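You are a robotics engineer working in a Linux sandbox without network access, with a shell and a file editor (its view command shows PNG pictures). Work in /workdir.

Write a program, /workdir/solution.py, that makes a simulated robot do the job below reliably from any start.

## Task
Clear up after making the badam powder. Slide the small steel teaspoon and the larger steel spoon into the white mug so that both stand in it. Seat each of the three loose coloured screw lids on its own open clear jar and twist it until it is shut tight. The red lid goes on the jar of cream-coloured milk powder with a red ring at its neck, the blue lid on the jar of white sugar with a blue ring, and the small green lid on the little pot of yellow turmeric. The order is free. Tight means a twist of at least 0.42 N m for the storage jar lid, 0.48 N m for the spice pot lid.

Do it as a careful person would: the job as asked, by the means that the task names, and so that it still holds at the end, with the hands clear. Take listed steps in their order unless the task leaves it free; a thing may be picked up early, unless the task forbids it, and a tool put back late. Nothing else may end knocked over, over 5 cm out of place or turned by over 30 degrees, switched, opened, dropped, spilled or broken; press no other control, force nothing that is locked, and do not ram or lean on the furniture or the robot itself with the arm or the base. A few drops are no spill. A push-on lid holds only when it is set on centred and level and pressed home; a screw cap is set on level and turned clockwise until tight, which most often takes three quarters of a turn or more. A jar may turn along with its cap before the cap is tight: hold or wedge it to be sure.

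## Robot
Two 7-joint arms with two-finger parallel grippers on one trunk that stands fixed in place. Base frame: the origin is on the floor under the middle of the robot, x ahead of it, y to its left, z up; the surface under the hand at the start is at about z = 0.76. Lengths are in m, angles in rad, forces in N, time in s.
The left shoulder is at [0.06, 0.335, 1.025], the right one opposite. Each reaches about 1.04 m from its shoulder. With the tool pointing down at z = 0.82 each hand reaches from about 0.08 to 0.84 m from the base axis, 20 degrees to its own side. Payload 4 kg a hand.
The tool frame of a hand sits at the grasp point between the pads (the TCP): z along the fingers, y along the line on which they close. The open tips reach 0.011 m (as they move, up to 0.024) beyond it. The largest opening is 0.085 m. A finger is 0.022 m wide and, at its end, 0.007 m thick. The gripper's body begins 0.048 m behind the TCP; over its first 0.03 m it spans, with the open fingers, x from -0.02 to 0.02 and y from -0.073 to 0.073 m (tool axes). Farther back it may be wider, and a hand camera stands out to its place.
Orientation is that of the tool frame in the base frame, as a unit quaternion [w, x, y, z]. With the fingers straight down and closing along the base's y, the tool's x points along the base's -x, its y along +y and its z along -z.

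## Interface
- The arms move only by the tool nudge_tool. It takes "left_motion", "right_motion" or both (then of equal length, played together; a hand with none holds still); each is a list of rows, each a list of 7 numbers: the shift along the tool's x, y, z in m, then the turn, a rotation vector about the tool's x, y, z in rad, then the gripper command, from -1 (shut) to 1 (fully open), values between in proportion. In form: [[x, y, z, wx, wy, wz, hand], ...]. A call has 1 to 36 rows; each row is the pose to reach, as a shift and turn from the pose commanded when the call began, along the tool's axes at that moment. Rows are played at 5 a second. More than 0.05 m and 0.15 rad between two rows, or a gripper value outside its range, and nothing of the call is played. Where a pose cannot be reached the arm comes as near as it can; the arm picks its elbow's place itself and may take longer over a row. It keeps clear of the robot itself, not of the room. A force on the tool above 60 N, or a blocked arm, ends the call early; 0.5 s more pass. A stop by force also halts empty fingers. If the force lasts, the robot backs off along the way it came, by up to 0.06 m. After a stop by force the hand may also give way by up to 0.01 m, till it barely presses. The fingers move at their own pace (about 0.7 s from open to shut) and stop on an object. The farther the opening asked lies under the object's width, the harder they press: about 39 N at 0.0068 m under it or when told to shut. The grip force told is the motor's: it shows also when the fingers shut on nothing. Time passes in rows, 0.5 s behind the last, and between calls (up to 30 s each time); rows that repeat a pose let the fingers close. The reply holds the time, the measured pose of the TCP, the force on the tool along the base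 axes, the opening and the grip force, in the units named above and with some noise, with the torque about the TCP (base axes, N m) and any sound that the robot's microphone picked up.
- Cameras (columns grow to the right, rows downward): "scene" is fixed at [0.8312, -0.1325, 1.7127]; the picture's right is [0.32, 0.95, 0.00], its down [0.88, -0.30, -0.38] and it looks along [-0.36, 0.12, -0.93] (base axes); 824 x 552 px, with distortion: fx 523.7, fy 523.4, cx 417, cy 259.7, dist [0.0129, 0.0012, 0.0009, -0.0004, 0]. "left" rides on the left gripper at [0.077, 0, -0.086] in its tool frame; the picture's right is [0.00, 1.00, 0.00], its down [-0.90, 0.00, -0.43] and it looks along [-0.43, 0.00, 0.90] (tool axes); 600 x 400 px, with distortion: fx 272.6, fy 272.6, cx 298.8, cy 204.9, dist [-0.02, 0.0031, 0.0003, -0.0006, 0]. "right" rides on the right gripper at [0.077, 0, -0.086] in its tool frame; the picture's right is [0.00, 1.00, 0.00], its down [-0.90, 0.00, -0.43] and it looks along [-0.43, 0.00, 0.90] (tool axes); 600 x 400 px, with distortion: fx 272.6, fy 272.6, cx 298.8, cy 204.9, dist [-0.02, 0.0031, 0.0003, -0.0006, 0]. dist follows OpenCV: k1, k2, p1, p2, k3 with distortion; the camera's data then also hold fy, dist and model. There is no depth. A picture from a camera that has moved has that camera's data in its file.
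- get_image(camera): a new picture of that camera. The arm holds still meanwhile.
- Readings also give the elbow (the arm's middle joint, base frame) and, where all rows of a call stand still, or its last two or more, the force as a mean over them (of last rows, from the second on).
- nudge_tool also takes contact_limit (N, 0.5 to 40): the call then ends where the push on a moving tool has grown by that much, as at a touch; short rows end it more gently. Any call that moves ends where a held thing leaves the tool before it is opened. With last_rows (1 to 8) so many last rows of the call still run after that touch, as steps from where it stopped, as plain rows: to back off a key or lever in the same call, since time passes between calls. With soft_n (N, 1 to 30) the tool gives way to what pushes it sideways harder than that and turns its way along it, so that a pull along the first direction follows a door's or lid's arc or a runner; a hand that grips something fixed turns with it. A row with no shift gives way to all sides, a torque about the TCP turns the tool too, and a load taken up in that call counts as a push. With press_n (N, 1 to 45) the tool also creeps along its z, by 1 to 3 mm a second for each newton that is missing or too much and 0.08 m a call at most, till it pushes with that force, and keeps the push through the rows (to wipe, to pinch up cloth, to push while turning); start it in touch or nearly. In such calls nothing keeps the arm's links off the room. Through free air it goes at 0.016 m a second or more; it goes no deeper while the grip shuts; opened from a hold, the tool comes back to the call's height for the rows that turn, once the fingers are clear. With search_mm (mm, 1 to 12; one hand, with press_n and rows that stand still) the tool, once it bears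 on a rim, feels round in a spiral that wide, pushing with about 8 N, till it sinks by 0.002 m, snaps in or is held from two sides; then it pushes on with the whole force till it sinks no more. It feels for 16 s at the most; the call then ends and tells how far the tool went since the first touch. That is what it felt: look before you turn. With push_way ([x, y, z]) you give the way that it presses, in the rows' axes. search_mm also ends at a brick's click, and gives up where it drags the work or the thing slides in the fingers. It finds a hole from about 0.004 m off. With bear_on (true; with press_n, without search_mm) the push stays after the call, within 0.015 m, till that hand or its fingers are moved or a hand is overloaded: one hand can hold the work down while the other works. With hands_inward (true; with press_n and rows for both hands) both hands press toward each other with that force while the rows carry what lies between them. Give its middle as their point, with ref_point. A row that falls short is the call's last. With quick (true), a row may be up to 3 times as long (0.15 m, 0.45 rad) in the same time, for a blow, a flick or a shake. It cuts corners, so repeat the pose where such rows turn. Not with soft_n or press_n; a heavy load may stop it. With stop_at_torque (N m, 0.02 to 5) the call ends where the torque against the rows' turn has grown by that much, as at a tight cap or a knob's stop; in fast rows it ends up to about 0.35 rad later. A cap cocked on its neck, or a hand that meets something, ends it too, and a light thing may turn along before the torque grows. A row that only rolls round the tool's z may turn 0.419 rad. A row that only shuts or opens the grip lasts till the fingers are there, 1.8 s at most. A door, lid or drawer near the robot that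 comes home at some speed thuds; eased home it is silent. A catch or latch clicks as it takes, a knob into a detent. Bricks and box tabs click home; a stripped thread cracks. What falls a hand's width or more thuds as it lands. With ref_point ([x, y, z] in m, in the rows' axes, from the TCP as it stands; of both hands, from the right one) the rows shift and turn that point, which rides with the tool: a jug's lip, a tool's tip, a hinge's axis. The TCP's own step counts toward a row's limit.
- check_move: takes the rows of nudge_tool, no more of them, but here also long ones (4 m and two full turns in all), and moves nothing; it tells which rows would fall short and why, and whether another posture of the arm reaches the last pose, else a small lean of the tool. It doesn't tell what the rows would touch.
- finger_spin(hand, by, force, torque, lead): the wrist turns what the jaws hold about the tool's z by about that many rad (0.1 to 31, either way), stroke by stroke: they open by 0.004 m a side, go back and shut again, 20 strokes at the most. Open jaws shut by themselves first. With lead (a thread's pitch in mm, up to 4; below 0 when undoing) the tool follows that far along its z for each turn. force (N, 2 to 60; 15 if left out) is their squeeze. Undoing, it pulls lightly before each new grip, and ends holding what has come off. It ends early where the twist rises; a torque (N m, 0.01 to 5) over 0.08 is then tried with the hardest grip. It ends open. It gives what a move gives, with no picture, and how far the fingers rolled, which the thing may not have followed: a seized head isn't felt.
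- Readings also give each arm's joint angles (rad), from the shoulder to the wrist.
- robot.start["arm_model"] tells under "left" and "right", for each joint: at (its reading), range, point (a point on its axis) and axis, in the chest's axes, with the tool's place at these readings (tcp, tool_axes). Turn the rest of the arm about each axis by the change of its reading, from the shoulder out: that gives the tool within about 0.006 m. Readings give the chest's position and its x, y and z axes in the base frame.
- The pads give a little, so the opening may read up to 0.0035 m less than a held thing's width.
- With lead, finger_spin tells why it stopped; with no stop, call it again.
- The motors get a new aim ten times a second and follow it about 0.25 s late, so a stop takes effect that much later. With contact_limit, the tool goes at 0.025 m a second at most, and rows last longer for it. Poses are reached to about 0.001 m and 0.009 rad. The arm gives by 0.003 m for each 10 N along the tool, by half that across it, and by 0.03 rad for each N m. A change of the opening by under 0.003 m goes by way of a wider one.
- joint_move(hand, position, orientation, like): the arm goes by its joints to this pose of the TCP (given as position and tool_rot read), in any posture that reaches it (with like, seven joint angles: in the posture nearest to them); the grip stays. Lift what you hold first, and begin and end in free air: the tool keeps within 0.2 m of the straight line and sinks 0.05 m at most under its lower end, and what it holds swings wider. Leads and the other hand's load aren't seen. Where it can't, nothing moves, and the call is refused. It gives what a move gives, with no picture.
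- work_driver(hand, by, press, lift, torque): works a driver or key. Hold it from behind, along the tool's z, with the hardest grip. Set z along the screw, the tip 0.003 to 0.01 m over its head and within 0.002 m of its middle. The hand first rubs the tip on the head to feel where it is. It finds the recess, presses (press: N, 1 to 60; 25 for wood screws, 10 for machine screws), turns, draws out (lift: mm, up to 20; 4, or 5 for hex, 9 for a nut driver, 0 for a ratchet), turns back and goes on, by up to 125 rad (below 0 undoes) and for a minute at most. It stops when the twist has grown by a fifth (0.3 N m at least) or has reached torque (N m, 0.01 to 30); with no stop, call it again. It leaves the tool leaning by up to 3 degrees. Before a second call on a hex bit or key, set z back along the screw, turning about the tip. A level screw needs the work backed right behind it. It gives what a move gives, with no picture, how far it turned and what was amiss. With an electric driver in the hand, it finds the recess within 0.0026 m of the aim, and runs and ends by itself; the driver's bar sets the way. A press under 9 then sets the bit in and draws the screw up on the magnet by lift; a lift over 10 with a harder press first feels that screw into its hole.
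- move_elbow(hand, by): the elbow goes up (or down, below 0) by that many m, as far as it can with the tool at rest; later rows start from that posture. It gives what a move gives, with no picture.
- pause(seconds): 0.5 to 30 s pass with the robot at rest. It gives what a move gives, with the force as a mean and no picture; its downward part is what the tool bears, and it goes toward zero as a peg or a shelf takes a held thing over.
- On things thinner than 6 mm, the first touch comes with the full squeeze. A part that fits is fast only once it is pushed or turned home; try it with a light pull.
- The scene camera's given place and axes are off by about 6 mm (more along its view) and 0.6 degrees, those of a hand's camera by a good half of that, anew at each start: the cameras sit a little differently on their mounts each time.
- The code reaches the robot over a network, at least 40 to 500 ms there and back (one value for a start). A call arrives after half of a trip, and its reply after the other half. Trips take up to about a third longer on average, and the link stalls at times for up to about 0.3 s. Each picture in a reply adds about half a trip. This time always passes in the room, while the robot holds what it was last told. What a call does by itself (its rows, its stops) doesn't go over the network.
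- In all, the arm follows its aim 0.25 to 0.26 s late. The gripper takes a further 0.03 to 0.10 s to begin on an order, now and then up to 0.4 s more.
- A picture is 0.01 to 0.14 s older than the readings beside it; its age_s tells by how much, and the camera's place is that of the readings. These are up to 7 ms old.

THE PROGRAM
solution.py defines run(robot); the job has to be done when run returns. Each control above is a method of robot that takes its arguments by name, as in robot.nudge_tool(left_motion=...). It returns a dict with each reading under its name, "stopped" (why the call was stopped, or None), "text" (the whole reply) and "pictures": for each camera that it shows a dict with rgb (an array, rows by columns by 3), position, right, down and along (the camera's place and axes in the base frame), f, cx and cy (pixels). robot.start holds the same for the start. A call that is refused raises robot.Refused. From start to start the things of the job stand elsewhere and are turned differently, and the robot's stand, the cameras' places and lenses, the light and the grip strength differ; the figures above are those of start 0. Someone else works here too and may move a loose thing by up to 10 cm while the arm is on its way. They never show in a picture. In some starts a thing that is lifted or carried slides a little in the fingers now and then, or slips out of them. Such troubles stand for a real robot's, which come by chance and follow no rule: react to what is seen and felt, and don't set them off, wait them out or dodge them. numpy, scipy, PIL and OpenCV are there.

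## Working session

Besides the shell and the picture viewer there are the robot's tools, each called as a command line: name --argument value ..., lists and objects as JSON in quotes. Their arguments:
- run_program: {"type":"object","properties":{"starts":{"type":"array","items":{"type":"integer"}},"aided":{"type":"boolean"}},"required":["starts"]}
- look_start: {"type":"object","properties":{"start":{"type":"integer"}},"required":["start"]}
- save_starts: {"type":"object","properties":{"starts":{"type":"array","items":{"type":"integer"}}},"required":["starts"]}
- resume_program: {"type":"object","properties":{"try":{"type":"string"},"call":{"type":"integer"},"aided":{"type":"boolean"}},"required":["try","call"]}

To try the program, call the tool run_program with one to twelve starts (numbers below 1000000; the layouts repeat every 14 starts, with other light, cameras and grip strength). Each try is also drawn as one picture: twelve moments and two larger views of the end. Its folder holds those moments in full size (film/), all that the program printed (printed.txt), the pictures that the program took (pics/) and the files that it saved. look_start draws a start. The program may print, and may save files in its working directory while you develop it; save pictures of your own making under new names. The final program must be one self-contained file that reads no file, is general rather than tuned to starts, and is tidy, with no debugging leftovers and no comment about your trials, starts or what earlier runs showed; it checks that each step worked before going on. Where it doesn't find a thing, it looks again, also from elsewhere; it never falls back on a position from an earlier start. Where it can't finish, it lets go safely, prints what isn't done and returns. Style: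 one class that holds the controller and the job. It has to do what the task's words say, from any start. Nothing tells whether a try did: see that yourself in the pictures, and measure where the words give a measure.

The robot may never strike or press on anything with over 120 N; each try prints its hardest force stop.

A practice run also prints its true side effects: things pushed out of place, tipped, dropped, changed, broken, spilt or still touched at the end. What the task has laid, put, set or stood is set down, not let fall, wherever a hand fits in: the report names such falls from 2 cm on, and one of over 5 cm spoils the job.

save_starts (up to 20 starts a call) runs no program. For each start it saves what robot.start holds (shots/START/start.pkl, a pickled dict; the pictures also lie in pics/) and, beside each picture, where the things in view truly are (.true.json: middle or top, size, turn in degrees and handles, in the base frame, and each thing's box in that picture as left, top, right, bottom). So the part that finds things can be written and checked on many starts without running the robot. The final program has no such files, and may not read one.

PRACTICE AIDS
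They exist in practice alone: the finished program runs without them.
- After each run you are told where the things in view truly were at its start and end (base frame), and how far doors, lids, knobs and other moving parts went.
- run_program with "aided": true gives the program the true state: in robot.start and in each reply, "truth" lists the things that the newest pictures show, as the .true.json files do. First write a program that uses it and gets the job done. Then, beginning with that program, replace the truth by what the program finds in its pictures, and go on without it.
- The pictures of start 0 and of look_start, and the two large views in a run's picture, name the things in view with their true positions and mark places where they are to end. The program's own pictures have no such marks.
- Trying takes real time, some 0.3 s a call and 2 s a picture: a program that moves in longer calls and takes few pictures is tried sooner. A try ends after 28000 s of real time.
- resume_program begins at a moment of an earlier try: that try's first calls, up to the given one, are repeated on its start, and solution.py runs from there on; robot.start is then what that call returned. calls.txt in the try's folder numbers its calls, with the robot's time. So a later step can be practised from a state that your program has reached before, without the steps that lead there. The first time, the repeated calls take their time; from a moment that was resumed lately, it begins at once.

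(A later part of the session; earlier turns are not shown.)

```bash
cd /workdir; cat src/a_head.py src/b_motion.py
```

```text
"""Stand two spoons in a mug and screw three lids tight on their jars.

A tool pose is five numbers: x, y, z, yaw, pitch. The fingers always close
along a level line. At pitch 0 they point down, with the camera on the side
that yaw names; a growing pitch swings them toward that side, camera on top.
"""
import itertools
from contextlib import suppress
from types import SimpleNamespace as Record

import cv2
import numpy as np
from scipy import ndimage
from scipy.optimize import least_squares
from scipy.spatial.distance import cdist
from scipy.spatial.transform import Rotation

TABLE = 0.76          # height of the table top
TRANSIT = 0.99        # lowest tool height for moves by the joints
CARRY = 0.163         # height of a carried lid's top above the table
FULL_OPEN = 0.085
SHUT = 0.0
GIVE = 0.0012         # how far two hands give, together, for each newton between them
UP = np.array([0.0, 0.0, 1.0])
AROUND = np.array([(np.cos(angle), np.sin(angle), 0.0) for angle in np.arange(120) * np.pi / 60])
OTHER = {"left": "right", "right": "left"}
CAMERAS = ("scene", "left", "right")

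# Sizes of the things; heights are above the table.
LID_HEIGHT = 0.015
SEATED = 0.0068       # top of a lid above the rim, seated but not yet turned
TAKE_UPTURNED = -0.8  # pitch at which a lid that lies upside down is gripped; it is let go at its jar's tip_over
STORAGE_JAR = Record(radius=0.045, rim=0.123, ring=0.107, ring_radius=0.039, lid_radius=0.0405,
                     opening=FULL_OPEN, tilt=0.22, hold_height=0.082, hold_pitch=1.47, hold_short=0.014,
                     wedged=True, tip_over=1.34, tight=0.42)
SPICE_POT = Record(radius=0.028, rim=0.088, ring=0.072, ring_radius=0.0238, lid_radius=0.025,
                   opening=0.068, tilt=0.3, hold_height=0.045, hold_pitch=1.42, hold_short=0.010,
                   wedged=False, tip_over=1.25, tight=0.48)
JARS = {"red": STORAGE_JAR, "blue": STORAGE_JAR, "green": SPICE_POT}
MUG = Record(radius=0.039, rim=0.095, floor=0.007, handle_reach=0.078, handle_top=0.088)
SPOONS = {"teaspoon": Record(length=0.14, width=0.029, handle=0.009, grips=(0.02, 0.016), side=-0.012),
          "spoon": Record(length=0.189, width=0.039, handle=0.0115, grips=(0.045, 0.035, 0.055), side=0.009)}
SPOON_OPENING = 0.032
JOBS = ("red", "blue", "teaspoon", "spoon", "green")
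TRIES = 10            # for each job
WORKSPACE = Record(middle=np.array([0.68, 0.05]), reach=0.45)
NEARBY = 0.13         # how far round its last place a thing is looked for first
MOVED = 0.012         # a thing found this far from where it was planned for needs a new plan


def wrap(angle):
    return (angle + np.pi) % (2 * np.pi) - np.pi


def level(yaw):
    """Level unit vector toward yaw."""
    return np.array([np.cos(yaw), np.sin(yaw), 0.0])


def attitude(yaw, pitch):
    """Tool axes as the columns of a matrix; takes arrays too."""
    cy, sy, cp, sp = np.cos(yaw), np.sin(yaw), np.cos(pitch), np.sin(pitch)
    x = np.stack([cy * cp, sy * cp, sp], -1)
    y = np.stack([sy, -cy, 0 * cy], -1)
    z = np.stack([cy * sp, sy * sp, -cp], -1)
    return np.stack([x, y, z], -1)


def pose_for(point, yaw, pitch, on_tool=(0.0, 0.0, 0.0)):
    """The pose that brings a point given in tool axes to a point in the room."""
    return np.r_[point - attitude(yaw, pitch) @ on_tool, yaw, pitch]


def shifted(pose, by):
    return pose + np.r_[by, 0.0, 0.0]


def at_height(pose, z):
    return shifted(pose, UP * (z - pose[2]))


def fingertip(opening):
    """How far the fingertips reach beyond the tool's point at an opening."""
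    return 0.024 - 0.013 * (opening / FULL_OPEN) ** 2.3


def pinch_pose(point, yaw, pitch, opening):
    """The pose with the lowest edge of the fingertips at the height of a point."""
    return pose_for(point + UP * 0.011 * abs(np.sin(pitch)), yaw, pitch, (0, 0, fingertip(opening)))


def hand_shape(opening, load=()):
    """The hand and its load as balls in tool axes: x, y, z, radius, and 1 if it is meant to touch."""
    half, tip, shut = opening / 2, fingertip(opening), 1 - opening / FULL_OPEN
    joint = np.array([half + 0.026, tip - 0.051])
    knuckle = np.array([0.063 - 0.008 * shut ** 2, -0.087 + 0.024 * shut])
    finger = [(0.0075, half + 0.0035, tip - 0.0035, 0.0035, 1), (0.005, half + 0.008, tip - 0.028, 0.008, 1),
              (0.009, *joint, 0.009, 0), (0.008, *(joint + knuckle) / 2, 0.01, 0), (0.008, *knuckle, 0.011, 0)]
    fingers = [(x * a, y * b, *rest) for x, y, *rest in finger for a in (-1, 1) for b in (-1, 1)]
    body = [(0, 0, -0.088, 0.036), (0, 0, -0.12, 0.039), (0, 0, -0.155, 0.039), (0, 0, -0.19, 0.04),
            (0, 0, -0.23, 0.042), (0, 0, -0.27, 0.05), (0, 0, -0.31, 0.055)]
    plug = [(-0.04, y, z, 0.014) for y in (-0.006, 0.006) for z in (-0.096, -0.111)]
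    camera = [(0.084, 0, -0.1, 0.021), (0.055, 0, -0.108, 0.02)]
    camera += [(0.062, y, -0.155, 0.024) for y in (-0.027, 0, 0.027)]
    return np.array(fingers + [(*ball, 0) for ball in body + plug + camera] + [(*ball, 1) for ball in load])


class ClearUp:
    """The controller and the job. A step that fails raises RuntimeError."""

    def __init__(self, robot):
        self.robot = robot
        self.state = robot.start
        self.arms = {hand: self.read_arm(hand) for hand in OTHER}
        self.opening = dict.fromkeys(OTHER, FULL_OPEN)
        self.aim = {hand: self.measured(hand) for hand in OTHER}
        self.mount = {camera: np.zeros(6) for camera in CAMERAS}
        self.cast = {camera: colour_cast(robot.start["pictures"][camera]["rgb"]) for camera in CAMERAS}
        self.calibrated = {}  # the lid on which each hand's camera was calibrated
        self.place = {}      # x, y of each known thing, and for a spoon the yaw toward its bowl
        self.bare = {}       # where each lid was first seen: table that is known to be there
        self.unseen = set()  # things that were not found at their places
        self.empty = {name: [] for name in SPOONS}  # places at which a close look has found no spoon
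        self.tried = set()   # the holds that have been tried on the spoons
        self.load = {}       # what each hand carries, and where it came from
        self.way_in = {}     # the poses by which a hand came to a jar's side
        self.capped = set()  # colours whose lid sits on its jar, tight or not
        self.done = set()

    # ------------------------------------------------------------ kinematics

    def read_arm(self, hand):
        model = self.robot.start["arm_model"][hand]
        chest = np.array(self.robot.start["chest position"])
        axis = np.array(model["axis"])
        axis /= np.linalg.norm(axis, axis=1, keepdims=True)
        limits = np.array(model["range"]) + [0.1, -0.1]
        limits[3, 0] = 0.3
        return Record(at=np.array(model["at"]), low=limits[:, 0], high=limits[:, 1], axis=axis,
                      cross=np.cross(np.eye(3), axis[:, None]), point=np.array(model["point"]) + chest,
                      tcp=np.array(model["tcp"]) + chest, axes=np.array(model["tool_axes"]).T)

    def chain(self, hand, q):
        """Tool position and axes, and each joint's point and axis, for arrays of joint angles."""
        arm = self.arms[hand]
        turn, shift = np.broadcast_to(np.eye(3), q.shape[:-1] + (3, 3)), 0.0
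        points, spins = [], []
        for i, cross in enumerate(arm.cross):
            points.append(turn @ arm.point[i] + shift)
            spins.append(turn @ arm.axis[i])
            angle = (q[..., i] - arm.at[i])[..., None, None]
            turn = turn @ (np.eye(3) + np.sin(angle) * cross + (1 - np.cos(angle)) * (cross @ cross))
            shift = points[-1] - turn @ arm.point[i]
        return turn @ arm.tcp + shift, turn @ arm.axes, np.stack(points, -2), np.stack(spins, -2)

    def solve(self, hand, q, poses, steps):
        """Least joint motion from each q to each pose, and whether it gets there."""
        arm = self.arms[hand]
        goal, low, high = attitude(poses[:, 3], poses[:, 4]), np.minimum(arm.low, q), np.maximum(arm.high, q)
        for _ in range(steps):
            tcp, axes, points, spins = self.chain(hand, q)
            error = np.c_[poses[:, :3] - tcp, 0.15 * np.cross(axes, goal, axis=1).sum(2)]
            reached = (np.linalg.norm(error, axis=1) < 5e-4) & ((axes * goal).sum((1, 2)) > 2)
            jacobian = np.concatenate([np.cross(spins, tcp[:, None] - points), 0.3 * spins], 2)
            for _ in range(2):
                square = jacobian.transpose(0, 2, 1) @ jacobian + 2e-5 * np.eye(6)
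                change = (jacobian @ np.linalg.solve(square, error[..., None]))[..., 0]
                jacobian[((q <= low) & (change < 0)) | ((q >= high) & (change > 0))] = 0
            change /= np.maximum(1, np.abs(change).max(1, keepdims=True) / 0.3)
            q = np.clip(q + change, low, high)
        return q, reached

    def heading(self, hand, point):
        """Direction from a hand's shoulder to a point."""
        away = np.asarray(point)[..., :2] - self.arms[hand].point[1, :2]
        return np.arctan2(away[..., 1], away[..., 0])

    def posture(self, hand, poses, swivel):
        """Joint angles for poses, with the elbow up and swung out by about swivel."""
        arm = self.arms[hand]
        sign = arm.axis[0, 2]
        heading = self.heading(hand, poses[:, :3] - 0.3 * attitude(poses[:, 3], poses[:, 4])[..., 2])
        roll = wrap(poses[:, 3] - heading)
        q = np.tile([0.0, 0.6, 0.0, 1.5, 0.0, 1.04, 0.0], (len(poses), 1))
        q[:, 0], q[:, 2] = sign * heading + 0.6 * swivel, -swivel
        q[:, 5] -= poses[:, 4] * np.cos(roll)
        q[:, 6] = sign * roll
        return self.solve(hand, np.clip(q, arm.low, arm.high), poses, 25)

    # -------------------------------------------------------------- planning

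    def obstacles(self, touch=()):
        """The known things as upright cylinders: x, y, radius, height, and 1 if they may be touched."""
        found = [(0.0, 0.0, 0.045, 1.0, 0)]  # the robot's own mast
        for name, place in self.place.items():
            colour, _, kind = name.rpartition(" ")
            if kind == "lid":
                parts = [(place, JARS[colour].lid_radius, LID_HEIGHT)]
            elif kind == "jar":
                parts = [(place, JARS[colour].radius, JARS[colour].rim + SEATED)]
            elif kind == "mug":
                parts = [(place, MUG.radius, MUG.rim)]
                found.append((*place, MUG.handle_reach, MUG.handle_top, 1))
                if "mug" not in touch:
                    parts += [(place, 0.4 * SPOONS[spoon].length, 0.92 * SPOONS[spoon].length)
                              for spoon in SPOONS if spoon in self.done]
            else:
                half = level(place[2])[:2] * (SPOONS[name].length / 2 - 0.01)
                parts = [(place[:2] + half * s, 0.018 if s > 0.5 else 0.009, 0.015) for s in np.linspace(-1, 1, 9)]
            found += [(*middle, radius, height, name in touch) for middle, radius, height in parts]
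        return np.array(found)

    def balls(self, hand, q, shape):
        """The balls that cover a hand and its arm at each row of q, as hand_shape lists them."""
        tcp, axes, points, _ = self.chain(hand, q)
        share = np.linspace(0, 1, 6)[:, None]
        links = [points[:, None, a] * (1 - share) + points[:, None, b] * share for a, b in ((1, 3), (3, 5))]
        on_hand = tcp[:, None] + shape[:, :3] @ axes.transpose(0, 2, 1)
        sizes = np.r_[shape[:, 3:], np.tile([0.056, 0], (12, 1))]
        return np.c_[np.concatenate([on_hand] + links, 1).reshape(-1, 3), np.tile(sizes, (len(q), 1))]

    def other_arm(self, hand):
        other = OTHER[hand]
        return self.balls(other, self.joints(other)[None], hand_shape(self.opening[other]))

    def clearance(self, hand, q, shape, things, other):
        """Least gap, over the rows of q, to the things and the other arm's balls; to the table only if it is tight."""
        balls = self.balls(hand, q, shape)
        radii, touches = balls[:, 3:4], balls[:, 4:]
        beside = cdist(balls[:, :2], things[:, :2]) - things[:, 2]
        above = balls[:, 2:3] - TABLE - things[:, 3]
        gap = np.where((beside > 0) & (above > 0), np.hypot(beside, above), np.maximum(beside, above))
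        table = (balls[:, 2:3] - radii - TABLE + touches).min()
        return min(table if table < 0.003 else 1.0, (gap - radii + touches * things[:, 4]).min(),
                   (cdist(balls[:, :3], other[:, :3]) - radii - other[:, 3]).min())

    def plan(self, hand, options, shape, touch=(), from_here=False, other=None, least=0.003):
        """The cheapest option whose path the arm can follow without touching anything, or None.

        An option has a cost and a path of poses. It comes back with the joint angles along it.
        """
        swivels = (0.0,) if from_here else (0.0, -0.5, 0.5)
        options = [Record(**vars(option), swivel=swivel, hand=hand) for option in options for swivel in swivels]
        paths = np.array([option.path for option in options])
        if from_here:
            q, able = np.tile(self.joints(hand), (len(paths), 1)), np.ones(len(paths), bool)
            here = np.tile(self.pose(hand, paths[0, 0, 3]), (len(paths), 1, 1))
            paths = np.concatenate([here, paths], 1)
        else:
            q, able = self.posture(hand, paths[:, 0], np.array([option.swivel for option in options]))
        track, marks = [q], [0]
        for start, end in zip(paths.transpose(1, 0, 2), paths.transpose(1, 0, 2)[1:]):
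            steps = int(np.ceil((np.abs(end - start) / [0.04, 0.04, 0.03, 0.3, 0.2]).max())) or 1
            for i in range(1, steps + 1):
                q = q.copy()
                if able.any():
                    q[able], able[able] = self.solve(hand, q[able], (start + (end - start) * i / steps)[able], 5)
                track.append(q)
            marks.append(len(track) - 1)
        track = np.stack(track, 1)
        things, other, best = self.obstacles(touch), self.other_arm(hand) if other is None else other, None
        for i in sorted(np.flatnonzero(able), key=lambda i: options[i].cost):
            option = options[i]
            if best and option.cost >= best.cost:
                break
            option.q, option.marks = track[i], marks
            option.gap = self.clearance(hand, track[i, int(from_here):], shape, things, other)
            room = np.minimum(track[i] - self.arms[hand].low, self.arms[hand].high - track[i]).min()
            option.cost += 120 * max(0.0, 0.018 - option.gap) + 3 * max(0.0, 0.25 - room) + 0.2 * abs(option.swivel)
            if option.gap >= least and (not best or option.cost < best.cost):
                best = option
        return best

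    # ---------------------------------------------------------------- moving

    def joints(self, hand):
        return np.array(self.state[hand + "_joint angles"])

    def measured(self, hand):
        w, x, y, z = self.state[hand + "_tool_rot"]
        return np.array(self.state[hand + "_position"]), Rotation.from_quat([x, y, z, w]).as_matrix()

    def pose(self, hand, near_yaw=0.0):
        """The pose that a hand is aimed at, with its yaw within half a turn of near_yaw."""
        position, axes = self.aim[hand]
        yaw = near_yaw + wrap(np.arctan2(axes[0, 1], -axes[1, 1]) - near_yaw)
        return np.r_[position, yaw, np.arctan2(axes[2, 0], -axes[2, 2])]

    def command(self, name, **arguments):
        try:
            self.state = getattr(self.robot, name)(**arguments)
        except self.robot.Refused as refusal:
            raise RuntimeError(f"{name} was refused: {refusal}") from None
        return self.state["stopped"]

    def move(self, hand, *path, step=0.04, turn=0.13, rest=0, **feel):
        """Go through poses in straight lines. Returns True if a stop asked for in feel ended it."""
        poses = [self.pose(hand, path[0][3])]
        for goal in path:
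            span = goal - poses[-1]
            count = int(np.ceil(max(np.linalg.norm(span[:3]) / step, np.linalg.norm(span[3:]) / turn))) or 1
            poses += [goal - span * (count - i) / count for i in range(1, count + 1)]
        poses = poses[1:] + [poses[-1]] * rest
        grip = 2 * self.opening[hand] / FULL_OPEN - 1
        for first in range(0, len(poses), 36):
            origin, axes = self.aim[hand]
            rows = []
            for pose in poses[first:first + 36]:
                self.aim[hand] = pose[:3], attitude(*pose[3:])
                turned = Rotation.from_matrix(axes.T @ self.aim[hand][1]).as_rotvec()
                rows.append(np.r_[(pose[:3] - origin) @ axes, turned, grip].tolist())
            try:
                stopped = self.command("nudge_tool", **{hand + "_motion": rows}, **feel)
            except RuntimeError:
                self.aim[hand] = origin, axes
                raise
            position, axes = self.measured(hand)
            astray = (np.linalg.norm(position - self.aim[hand][0]) > 0.025
                      or np.trace(axes.T @ self.aim[hand][1]) < 2.97)
            if stopped or astray or "press_n" in feel:
                self.aim[hand] = position, axes
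            if stopped and "asked" in stopped:
                return True
            if stopped or astray:
                raise RuntimeError(f"the {hand} hand stopped short: {stopped}")
        return False

    def settle(self, hand, pose):
        """Go to a pose in free air, and take out any offset that earlier touches have left."""
        for _ in range(3):
            self.move(hand, pose, step=0.025, rest=2)
            if np.linalg.norm(self.measured(hand)[0] - pose[:3]) < 0.0017:
                break
            self.aim[hand] = self.measured(hand)

    def set_grip(self, hand, opening):
        """Open or shut the fingers; returns the opening that they come to."""
        self.opening[hand] = opening
        self.move(hand, self.pose(hand))
        return self.state[hand + "_opening"]

    def free_routes(self, hand, goal, load):
        """The ways to a posture, straight or by a raised one, that keep well clear of everything."""
        start = self.joints(hand)
        shape, things, other = hand_shape(self.opening[hand], load), self.obstacles(), self.other_arm(hand)
        routes = [[goal]] + [[start + (goal - start) * share - np.eye(7)[1] * lift, goal]
                             for lift in (0.2, 0.45) for share in (0.5, 0.15, 0.85)]
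        gaps = [self.clearance(hand, np.concatenate([np.linspace(a, b, 16)[1:] for a, b in
                                                     zip([start] + route, route)]), shape, things, other)
                for route in routes]
        return [route for route, gap in zip(routes, gaps) if gap >= np.clip(max(gaps) - 0.003, 0.003, 0.03)]

    def swing(self, hand, q):
        """Go by the joints to a posture; False if the robot finds no way there."""
        position, axes = self.chain(hand, q)[:2]
        x, y, z, w = Rotation.from_matrix(axes).as_quat().tolist()
        try:
            stopped = self.command("joint_move", hand=hand, position=position.tolist(),
                                   orientation=[w, x, y, z], like=q.tolist())
        except RuntimeError:
            return False
        self.aim[hand] = self.measured(hand)
        if stopped:
            raise RuntimeError(f"the {hand} arm stopped on its way: {stopped}")
        return True

    def travel(self, hand, goal, load=()):
        """Go through free air to the posture goal, over whatever stands between."""
        for refused in range(7):
            if np.abs(goal - self.joints(hand)).max() < 0.05:
                return
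            routes = self.free_routes(hand, goal, load)
            if routes and all(self.swing(hand, q) for q in routes[refused % len(routes)]):
                return
        raise RuntimeError(f"there is no free way for the {hand} arm")

    def withdraw(self, hand, touch=()):
        """Bring a hand up to the transit height, by the way it came or else backing out along its fingers."""
        here, way = self.pose(hand), self.way_in.pop(hand, None)
        if here[2] > TRANSIT - 0.01:
            return
        if way:
            depth = np.linalg.norm((here - way[-1])[:3])
            self.move(hand, *[pose for pose in way[-2::-1] if np.linalg.norm((pose - way[-1])[:3]) > depth], way[0],
                      step=0.025)
            return
        inward = -level(self.heading(hand, here))
        options = []
        for back, pull, steepen in itertools.product((0.04, 0.025, 0.06, 0), (0, 0.04, 0.08, 0.14), (0, 0.3, 0.6)):
            out = shifted(here, -back * attitude(*here[3:])[:, 2])
            top = at_height(shifted(out, pull * inward), max(TRANSIT, out[2]))
            top[4] -= steepen * np.clip(here[4], -1, 1)
            half = (out + top) / 2
            half[4] = (out[4] + 2 * top[4]) / 3
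            options.append(Record(cost=10 * abs(back - 0.04) + 4 * pull + steepen / 2, path=[out, half, top]))
        way = self.plan(hand, options, hand_shape(self.opening[hand]), touch, from_here=True, least=-1) or options[0]
        self.move(hand, way.path[0], step=0.02)
        self.move(hand, *way.path[1:])

    def park_posture(self, hand):
        """Beside the robot, out of the other arm's way and of the scene camera's view."""
        shoulder = self.arms[hand].point[1]
        pose = np.array([[shoulder[0] + 0.25, shoulder[1] * 1.35, 1.06, 0.0, 0.25]])
        return self.posture(hand, pose, np.zeros(1))[0][0]

    def park(self, hand):
        self.withdraw(hand)
        self.travel(hand, self.park_posture(hand))
```

```bash
cd /workdir; cat src/a_vision.py; cat dev/logged.py; cat dev/seg.sh; cat dev/picof.py
```

```text
def project(view, points):
    """Column and row at which a view shows points; far outside the picture for those behind it."""
    x, y, z = np.moveaxis((points - view.position) @ view.axes, -1, 0)
    x, y = np.clip([x, y] / np.maximum(z, 1e-6), -2, 2)
    k1, k2, p1, p2, k3 = view.dist
    r2 = x * x + y * y
    stretch = 1 + r2 * (k1 + r2 * (k2 + r2 * k3))
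    return (view.f * (x * stretch + 2 * p1 * x * y + p2 * (r2 + 2 * x * x)) + view.cx,
            view.fy * (y * stretch + 2 * p2 * x * y + p1 * (r2 + 2 * y * y)) + view.cy)


def colours_at(view, points):
    """Colours that a view shows at a grid of points; NaN outside the picture."""
    columns, rows = np.float32(project(view, points))
    return cv2.remap(view.rgb, columns, rows, cv2.INTER_LINEAR, borderValue=(np.nan,) * 3)


def remounted(view, error):
    """The view of a camera that sits shifted and turned by error, six numbers in its own axes."""
    return Record(**{**vars(view), "position": view.position + view.axes @ error[:3],
                     "axes": view.axes @ Rotation.from_rotvec(error[3:]).as_matrix()})


def colour_cast(rgb):
    """The colour, of mean 1, in which a picture shows its whitest things."""
    pixels = np.float32(rgb[rgb.max(2) < 250]) + 1
    whitest = pixels[pixels.min(1) >= np.percentile(pixels.min(1), 97)]
    return np.median(whitest / whitest.mean(1, keepdims=True), 0)


def tint(rgb, colour):
    """How strongly pixels show a colour, whatever white glare lies on them."""
    r, g, b = np.moveaxis(rgb, -1, 0)
    if colour == "red":
        return r - g - 0.7 * np.abs(g - b)
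    if colour == "blue":
        return b - r + 0.3 * (g - r)
    if colour == "green":
        return 2 * g - r - b - np.abs(r - b) / 2
    return np.minimum(np.minimum(r, g), b)


def flatten(view, middle, height, reach, cell):
    """A map of the plane at a height round a point, rows along x, and the place of its first cell."""
    steps = np.arange(-reach, reach + cell / 2, cell)
    grid = np.stack(np.meshgrid(middle[0] + steps, middle[1] + steps, [TABLE + height], indexing="ij"), -1)[:, :, 0]
    return colours_at(view, grid), grid[0, 0, :2]


def slid(image, by):
    """An image with each cell taken from a fraction of cells farther on."""
    return cv2.warpAffine(image, np.float32([[1, 0, -by[1]], [0, 1, -by[0]]]), image.shape[1::-1],
                          borderValue=(np.nan,) * 3)


def pile(maps, offsets):
    """Mean of maps, each taken from a whole number of cells farther on."""
    total = np.zeros_like(maps[0])
    rows, columns = total.shape
    for image, (i, j) in zip(maps, np.rint(offsets).astype(int)):
        total[max(0, -i):rows - max(0, i), max(0, -j):columns - max(0, j)] += \
            image[max(0, i):rows + min(0, i), max(0, j):columns + min(0, j)]
    return total / len(maps)


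def peak(score, origin, cell):
    """The highest score in a map and its place."""
    index = np.unravel_index(np.argmax(score), score.shape)
    return score[index], origin + cell * np.array(index)


def match_circle(view, circle, middle, reach):
    """Scores from 0 to 1 and places of the best matches for a coloured disc or ring within reach of a point."""
    cell, gap = 0.002, 2.2
    rgb, origin = flatten(view, middle, circle.height, reach + circle.radius + 0.008, cell)
    strength = ndimage.gaussian_filter(tint(rgb, circle.colour), 0.6)
    normals = AROUND[::3, :2]
    answers = []
    for normal in normals:
        inside, outside = slid(strength, -gap * normal), slid(strength, gap * normal)
        if circle.kind == "disc":
            answer = np.minimum(inside - outside, inside - 10) / 40
        elif circle.kind == "ring":
            answer = np.minimum(strength - np.maximum(inside, outside), strength + 3) / 16
        else:
            answer = np.minimum(strength - (inside + outside) / 2, 2 * (strength - inside) + 4) / 14
        answers.append(np.nan_to_num(np.clip(answer, -0.3, 1)))
    score = pile(answers, normals * circle.radius / cell)
    tops = np.argwhere(score == ndimage.maximum_filter(score, 25))
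    return sorted(((score[i, j], origin + cell * np.array([i, j])) for i, j in tops), key=lambda top: -top[0])[:8]


def spoon_pattern(length):
    """For a spoon's handle and for its bowl, which lies toward x: the outline as points with outward
    directions, the points where steel glints, and the points just outside where the table is calm."""
    sides = np.array([(x, side * (0.0225 - 0.016 * x), side * np.pi / 2)
                      for x in np.linspace(-0.47, 0.16, 12) for side in (-1, 1)])
    bowl = np.array([(0.345 + 0.158 * np.cos(a), 0.104 * np.sin(a), np.arctan2(0.158 * np.sin(a), 0.104 * np.cos(a)))
                     for a in np.linspace(-2.75, 2.75, 20)])
    sides, bowl = sides * [length, length, 1], bowl * [length, length, 1]
    end = np.array([(-0.485, 0.0), (-0.46, 0.0)]) * length
    beyond = np.array([(-length / 2 - gap, 0.0) for gap in (0.008, 0.014, 0.02)])
    hollow = np.array([(0.28, 0.0), (0.35, 0.0), (0.43, 0.0)]) * length
    around = bowl[::2, :2] + 0.008 * np.c_[np.cos(bowl[::2, 2]), np.sin(bowl[::2, 2])]
    return (sides, end, beyond), (bowl, hollow, around)


def match_spoon(view, length, middle, reach, cell, yaws, taken=()):
    """Score, and x, y and yaw, of the best match for a spoon within reach of a point but off the places taken."""
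    rgb, origin = flatten(view, middle, 0.055 * length, reach + 0.5 * length + 0.025, cell)
    rgb = ndimage.gaussian_filter(rgb, (0.6, 0.6, 0))
    warmth = ndimage.gaussian_filter((rgb[..., 0] - rgb[..., 1]) / (rgb[..., 0] + rgb[..., 1] + 30), 0.001 / cell)
    down, across = np.gradient(np.log(rgb.sum(2) + 90), cell)
    steep, facing = np.hypot(down, across), np.arctan2(across, down)
    busy = ndimage.gaussian_filter(steep, 0.0015 / cell)
    busy = np.nan_to_num(np.float32(busy / (busy + 25)), nan=0.5)
    answers = []
    for angle in np.arange(24) * np.pi / 12:
        step = level(angle)[:2] * 0.002 / cell
        edge = steep / (steep + 20) * (np.cos(facing - angle) ** 6 - 0.3)
        steel = np.clip((slid(warmth, step) - slid(warmth, -step)) / 0.05, -1, 1)
        answers.append(np.nan_to_num(np.float32(edge + 0.1 * steel)))
    places = origin + cell * np.moveaxis(np.indices(busy.shape), 0, -1)
    free = np.abs(places - middle[:2]).max(2) <= reach
    for place in taken:
        free &= np.linalg.norm(places - place[:2], axis=2) > 0.04
    best = (0.0, None)
    for yaw in yaws:
        turn = np.array([level(yaw)[:2], level(yaw + np.pi / 2)[:2]]) / cell
        product = free
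        for outline, glints, calm in spoon_pattern(length):
            edges = [answers[i] for i in np.rint((outline[:, 2] + yaw) * 12 / np.pi).astype(int) % 24]
            product = product * np.maximum(0, pile(edges, outline[:, :2] @ turn)
                                           + 0.3 * pile([busy] * len(glints), glints @ turn)
                                           - 0.4 * pile([busy] * len(calm), calm @ turn))
        score, place = peak(np.sqrt(product), origin, cell)
        if score >= best[0]:
            best = score, np.r_[place, wrap(yaw)]
    return best


def trace(view, circle, span, middle, axes, radius):
    """Find a circle's outline within span of where it is expected, round middle in the x-y plane of axes.

    Returns rows of a ray in the camera's axes and how far below the circle that bit of outline lies:
    a lid is outlined by its top edge where its wall faces away, and elsewhere by its bottom edge.
    """
    outward = AROUND @ axes.T
    drop = LID_HEIGHT * (outward @ (view.position - middle) > radius) * (circle.kind == "disc")
    feet = middle + radius * outward - drop[:, None] * axes[:, 2]
    pixel = np.linalg.norm(middle - view.position) / view.f
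    steps = np.arange(-span - 3 * pixel, span + 3 * pixel, pixel / 4)
    rgb = colours_at(view, feet[:, None] + steps[:, None] * outward[:, None])
    strength = tint(rgb, circle.colour)
    if circle.kind == "disc":
        falls = [np.maximum(0, -ndimage.gaussian_filter1d(np.maximum(profile, 0), 3, order=1))
                 for profile in (strength, 300 * strength / (rgb.sum(2) + 40))]
        answer = 4 * np.sqrt(falls[0] * falls[1])
    else:
        width = 0.0012 / pixel * 4 + 2
        answer = -width ** 2 * ndimage.gaussian_filter1d(strength, width, order=2, truncate=3)
    answer = np.nan_to_num(answer)
    best = answer.argmax(1)
    weight = np.maximum(0, answer - 0.6 * answer.max(1, keepdims=True))
    weight *= np.abs(np.arange(len(steps)) - best[:, None]) < 9
    found = weight @ steps / (weight.sum(1) + 1e-9) - 0.4 * pixel * (circle.kind == "disc")
    clear = (answer.max(1) > 3) & (np.abs(found) < span) & ~np.isnan(strength).any(1)
    return np.c_[(feet + found[:, None] * outward - view.position) @ view.axes, drop][clear]


def misfit(view, outline, middle, axes, radius):
    """How far each traced ray passes outside a circle round middle in the x-y plane of axes."""
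    eye, rays = (view.position - middle) @ axes, outline[:, :3] @ view.axes.T @ axes
    hits = eye[:2] - rays[:, :2] * ((eye[2] + outline[:, 3]) / rays[:, 2])[:, None]
    return np.linalg.norm(hits, axis=1) - radius


def best_fit(errors, start):
    """Parameters that make errors, given in metres, small; wild ones count for little."""
    for scale in (0.0015, 0.0004):
        start = least_squares(errors, start, loss="cauchy", f_scale=scale, x_scale=0.001).x
    return start


def fit_circle(view, circle, shape_of, start, spans):
    """Fit the parameters from which shape_of gives a circle's middle, axes and radius to its outline in a view.

    Returns them with the share of the whole outline that agrees.
    """
    for span in spans:
        outline = trace(view, circle, span, *shape_of(start))
        if len(outline) < 20:
            return start, 0.0
        start = best_fit(lambda guess: misfit(view, outline, *shape_of(guess)), start)
    tolerance = 1.5 * np.linalg.norm(shape_of(start)[0] - view.position) / view.f
    return start, np.sum(np.abs(misfit(view, outline, *shape_of(start))) < tolerance) / len(AROUND)


def lying(circle):
    """The shape_of for a level circle at its usual height, with x, y and the radius as the parameters."""
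    return lambda guess: (np.r_[guess[:2], TABLE + circle.height], np.eye(3), guess[2])


def mouth(view, place):
    """Colours on the mug's rim, in the first row, and on rings within it, as shares of the rim's usual colour."""
    radii = (MUG.radius - 0.001) * np.linspace(1, 0.2, 17)
    colours = colours_at(view, np.r_[place, TABLE + MUG.rim] + radii[:, None, None] * AROUND)
    return colours / (np.nanmedian(colours[0], 0) + 1)


def white_and_hollow(colours):
    """Whether a mouth has an evenly bright rim round a shade of the same hue, unlike a steel bowl or a filled jar."""
    dull, bright = np.nanpercentile(colours[0].min(1), (30, 80))
    shade, hue = colours[3:].mean(2), np.ptp(colours[3:], axis=2)
    return dull > 0.83 * bright and np.nanmedian(shade) < 0.82 and np.nanmedian(hue / (shade + 0.02)) < 0.085


def fit_mount(views, circle, places):
    """A camera's mounting error from views of one lid found at places; also the lid's place and the misfit."""
    fit = np.r_[np.zeros(6), np.mean(places, 0), circle.radius]
    for span in (0.005, 0.002):
        outlines = [trace(remounted(view, fit[:6]), circle, span, *lying(circle)(np.r_[place, fit[8]]))
                    for view, place in zip(views, places)]

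        def errors(guess):
            seen = [misfit(remounted(view, guess[:6]), outline, *lying(circle)(guess[6:]))
                    for view, outline in zip(views, outlines)]
            return np.concatenate(seen + [0.06 * guess[:3], 0.04 * guess[3:6]])

        fit = best_fit(errors, fit)
        places = [fit[6:8]] * len(views)
    return fit[:6], fit[6:8], np.percentile(np.abs(errors(fit)), 80)


def fit_offset(view, seen, true):
    """The least mounting error that explains why a view shows the true points at the seen ones."""
    def errors(guess):
        pixels = np.subtract(project(remounted(view, guess), true), project(view, seen))
        return np.r_[pixels.ravel(), 60 * guess[:3], 40 * guess[3:]]

    return least_squares(errors, np.zeros(6), x_scale=0.001).x


import pickle, builtins, time
np.set_printoptions(precision=4, suppress=True, linewidth=200)
_f = open('dbg.txt', 'w')
def dbg(*a):
    _f.write(' '.join(map(str, a)) + '\n'); _f.flush()
def print(*a):
    dbg('PRINT', *a); builtins.print(*a)

class Logged(ClearUp):
    def __init__(self, robot):
        self.n = 0; self.npic = 0; self.log = []; self.true = {}; self.focus = []; self.tag = ''
        super().__init__(robot); self.take_truth(robot.start)
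    def take_truth(self, r):
        T = r.get('truth') or []
        for kind, nm in (('storage jar', 'jar'), ('storage jar lid', 'lid')):
            L = sorted([t for t in T if t['name'] == kind and 'centre' in t], key=lambda t: t['centre'][1])
            for t in L:
                known = [c for c in ('red', 'blue') if f'{c} {nm}' in self.true]
                c = None
                if len(L) == 2: c = ('red', 'blue')[L.index(t)]
                elif len(known) == 2: c = min(known, key=lambda c: np.linalg.norm(np.array(self.true[f'{c} {nm}']['centre']) - t['centre']))
                else: c = 'red' if t['centre'][1] < 0.1 else 'blue'
                self.true[f'{c} {nm}'] = t
        for t in T:
            n = {'spice pot': 'green jar', 'spice pot lid': 'green lid', 'spoon': 'spoon', 'teaspoon': 'teaspoon'}.get(t['name'])
            if n and 'centre' in t: self.true[n] = t
            if t['name'] == 'mug' and 'top' in t: self.true['mug'] = dict(t, centre=t['top'], tilt=0)
    def command(self, name, **k):
        try:
            stopped = super().command(name, **k)
        except RuntimeError as e:
            dbg('REFUSED', name, e); raise
        self.n += 1; r = self.state; self.take_truth(r)
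        h = k.get('hand') or ('left' if 'left_motion' in k else 'right')
        p = np.array(r[h + '_position']); R = self.measured(h)[1]
        yaw = np.arctan2(R[0, 1], -R[1, 1]); pitch = np.arctan2(R[2, 0], -R[2, 2])
        ex = {a: b for a, b in k.items() if a in ('contact_limit', 'press_n', 'stop_at_torque')}
        line = f"[{self.n}] {r['clock']:.1f} {name[:5]} {h[0]} p={p} y={yaw:.2f} pi={pitch:.2f} F={r[h+'_wrist_force']} T={r[h+'_wrist_torque']} o={r[h+'_opening']} g={r[h+'_grasp_force']} {ex or ''}"
        o = OTHER[h]
        if o in self.way_in: line += f" oF={r[o+'_wrist_force']} oT={r[o+'_wrist_torque'][2]} oo={r[o+'_opening']}"
        if name == 'joint_move': line += f" dq={np.abs(np.array(k['like'])-self.joints(h)).max():.2f}"
        for n in self.focus:
            t = self.true.get(n)
            if t: line += f" | {n} {t['centre']} y{t['yaw']} t{t['tilt']}" + (f" in{((np.array(t['centre'])-p)@R*1000).round(0)}" if h in self.load and 'jar' not in n and n != 'mug' else '')
        if stopped: line += ' stop' if 'asked' in stopped else ' STOP ' + stopped[:140]
        snd = [l for l in r['text'].split('\n') if 'sound' in l.lower() or 'heard' in l.lower()]
        dbg(line, *snd)
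        self.log.append((self.n, name, {a: b for a, b in k.items() if 'motion' not in a}, {a: b for a, b in r.items() if a != 'pictures'}))
        return stopped
    def look(self, cam):
        class R:
            def get_image(_, camera):
                r = real.get_image(camera=camera); self.take_truth(r); return r
        real = self.robot; self.robot = R()
        try: v = super().look(cam)
        finally: self.robot = real
        self.n += 1; self.npic += 1
        dbg(f'[{self.n}] picture {cam}')
        self.log.append((self.n, 'get_image', dict(camera=cam), dict(true=dict(self.true), state={a: b for a, b in self.state.items() if a not in ('pictures', 'truth')}, place=dict(self.place), mount=self.mount[cam].copy(), capped=set(self.capped))))
        return v
    def err(self, n, p):
        t = self.true.get(n.replace('jar', 'lid') if n.split()[0] in self.capped else n) or self.true.get(n.replace('ring', 'jar').replace('top', 'lid'))
        if p is None: return 'NONE'
        if not t: return f'{p}'
        return f"{((p[:2] - t['centre'][:2]) * 1000).round(1)}" + (f" a{np.degrees(wrap(p[2] - np.radians(t['yaw']))):.0f}" if n in SPOONS else '')
    def spot(self, view, name, middle, reach, whole=False):
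        SC.clear(); p = super().spot(view, name, middle, reach, whole)
        dbg('     spot', name, reach, 'err', self.err(name, p), 'scores', np.round(SC, 2)); return p
    def find_held_lid(self, hand, colour, pitch):
        SC.clear(); on, p = super().find_held_lid(hand, colour, pitch); pos, ax = self.measured(hand); t = self.true.get(colour + ' lid')
        dbg('     held', (on * 1000).round(1), round(p, 3), np.round(SC, 2), 'top', pos + ax @ on, 'err', t and ((pos + ax @ on - t['centre'] - UP * 0.0075) * 1000).round(1)); return on, p
    def calibrate_hand(self, hand):
        super().calibrate_hand(hand); n = self.calibrated[hand]; dbg('     mount', hand, (self.mount[hand] * 1000).round(1), n, self.err(n, self.place[n]))
    def close_jar(self, c):
        self.focus = [c + ' lid', c + ' jar']; dbg('=== jar', c); super().close_jar(c); dbg('=== DONE', c)
    def stand_spoon(self, n):
        self.focus = [n, 'mug']; dbg('=== spoon', n); super().stand_spoon(n); dbg('=== DONE', n)
    def mug_mouth(self):
        s = super().mug_mouth(); last = getattr(self, 'last_shade', None)
        dbg('     darker', s and last and np.mean(s.shade < 0.85 * last.shade)); self.last_shade = s; return s
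    def lay_aside(self, n):
        dbg('--- aside', n); super().lay_aside(n); dbg('--- laid', self.err(n, self.place[n]))
    def reach_for(self, *a, **k):
        p = super().reach_for(*a, **k); dbg('     plan', {a: np.round(b, 3) for a, b in vars(p).items() if a in ('yaw', 'pitch', 'sweep', 'lean', 'askew', 'along', 'gap', 'cost')}, p.hand); return p
    def work(self):
        try: super().work()
        finally: pickle.dump(self.log, open('log.pkl', 'wb')); dbg('cpu', time.process_time())
SC = []
def _wrapf(f, i):
    def g(*a, **k):
        r = f(*a, **k); SC.append(float(r[i])); return r
    return g
_mc = match_circle
def match_circle(*a):
    r = _mc(*a); SC.append(float(r[0][0])); return r
match_spoon, fit_circle = _wrapf(match_spoon, 0), _wrapf(fit_circle, 1)

def run(robot):
    Logged(robot).work()
#!/bin/bash
# usage: seg.sh run 'start regex' 'end regex' [width]
awk "/$2/{f=1} f{print} /$3/{if(f)exit}" /workdir/runs/$1/dbg.txt | sed -E "s/np.float64//g; s/, /,/g; s/ T=\[[^,]*,[^,]*,/ T=[/; s/nudge/n/; s/(red|blue|green) (lid|jar) \[/[/g; s/'contact_limit': /cl/; s/'stop_at_torque': /st/; s/'press_n': /pn/; s/\.0 t/ t/g; s/ +/ /g; s/([^0-9])0\./\1./g; s/ oo=[.0-9]*//" | cut -c1-${4:-200}
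import sys, glob, re
def picof(run, n):
    calls = [int(m.group(1)) for l in open(f'/workdir/runs/{run}/dbg.txt') for m in [re.match(r'\[(\d+)\] picture', l)] if m]
    pics = sorted(p for p in glob.glob(f'/workdir/runs/{run}/pics/*.png') if '/000_' not in p)
    return pics[calls.index(n)]
if __name__ == '__main__':
    from mont import mont
    a = sys.argv[1:]
    mont('/tmp/m.png', [picof(x.split(':')[0], int(x.split(':')[1])) for x in a], 2, 1.0)
```

```bash
cd /workdir; grep -n "PRINT\|===\|---" runs/036_start154/dbg.txt | head -60; cat runs/036_start154/printed.txt | tail -40
```

```text
59:=== jar red
118:PRINT The red lid is tight: it bore a twist of 0.58 N m.
127:=== DONE red
144:=== jar blue
203:PRINT The blue lid is tight: it bore a twist of 0.57 N m.
212:=== DONE blue
229:=== spoon teaspoon
233:--- aside teaspoon
257:--- laid [8. 3.] a1
281:PRINT Setback: the left arm stopped on its way: stopped (left hand): the held thing left the tool; the commanded pose is now the measured one.
302:=== spoon spoon
337:=== DONE spoon
352:=== jar green
405:PRINT The green lid is tight: it bore a twist of 0.65 N m.
412:=== DONE green
430:=== spoon teaspoon
442:PRINT Setback: the teaspoon is not to be seen where it was.
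472:=== spoon teaspoon
476:--- aside teaspoon
477:PRINT Setback: no way was found to handle the teaspoon.
504:=== spoon teaspoon
508:--- aside teaspoon
509:PRINT Setback: no way was found to handle the teaspoon.
530:=== spoon teaspoon
542:PRINT Setback: the teaspoon is not to be seen where it was.
559:=== spoon teaspoon
563:--- aside teaspoon
564:PRINT Setback: no way was found to handle the teaspoon.
578:=== spoon teaspoon
582:--- aside teaspoon
583:PRINT Setback: no way was found to handle the teaspoon.
601:=== spoon teaspoon
613:PRINT Setback: the teaspoon is not to be seen where it was.
630:=== spoon teaspoon
634:--- aside teaspoon
635:PRINT Setback: no way was found to handle the teaspoon.
649:=== spoon teaspoon
653:--- aside teaspoon
654:PRINT Setback: no way was found to handle the teaspoon.
668:PRINT Not done: the teaspoon is not in the mug.
The red lid is tight: it bore a twist of 0.58 N m.
The blue lid is tight: it bore a twist of 0.57 N m.
Setback: the left arm stopped on its way: stopped (left hand): the held thing left the tool; the commanded pose is now the measured one.
The green lid is tight: it bore a twist of 0.65 N m.
Setback: the teaspoon is not to be seen where it was.
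Setback: no way was found to handle the teaspoon.
Setback: no way was found to handle the teaspoon.
Setback: the teaspoon is not to be seen where it was.
Setback: no way was found to handle the teaspoon.
Setback: no way was found to handle the teaspoon.
Setback: the teaspoon is not to be seen where it was.
Setback: no way was found to handle the teaspoon.
Setback: no way was found to handle the teaspoon.
Not done: the teaspoon is not in the mug.
```

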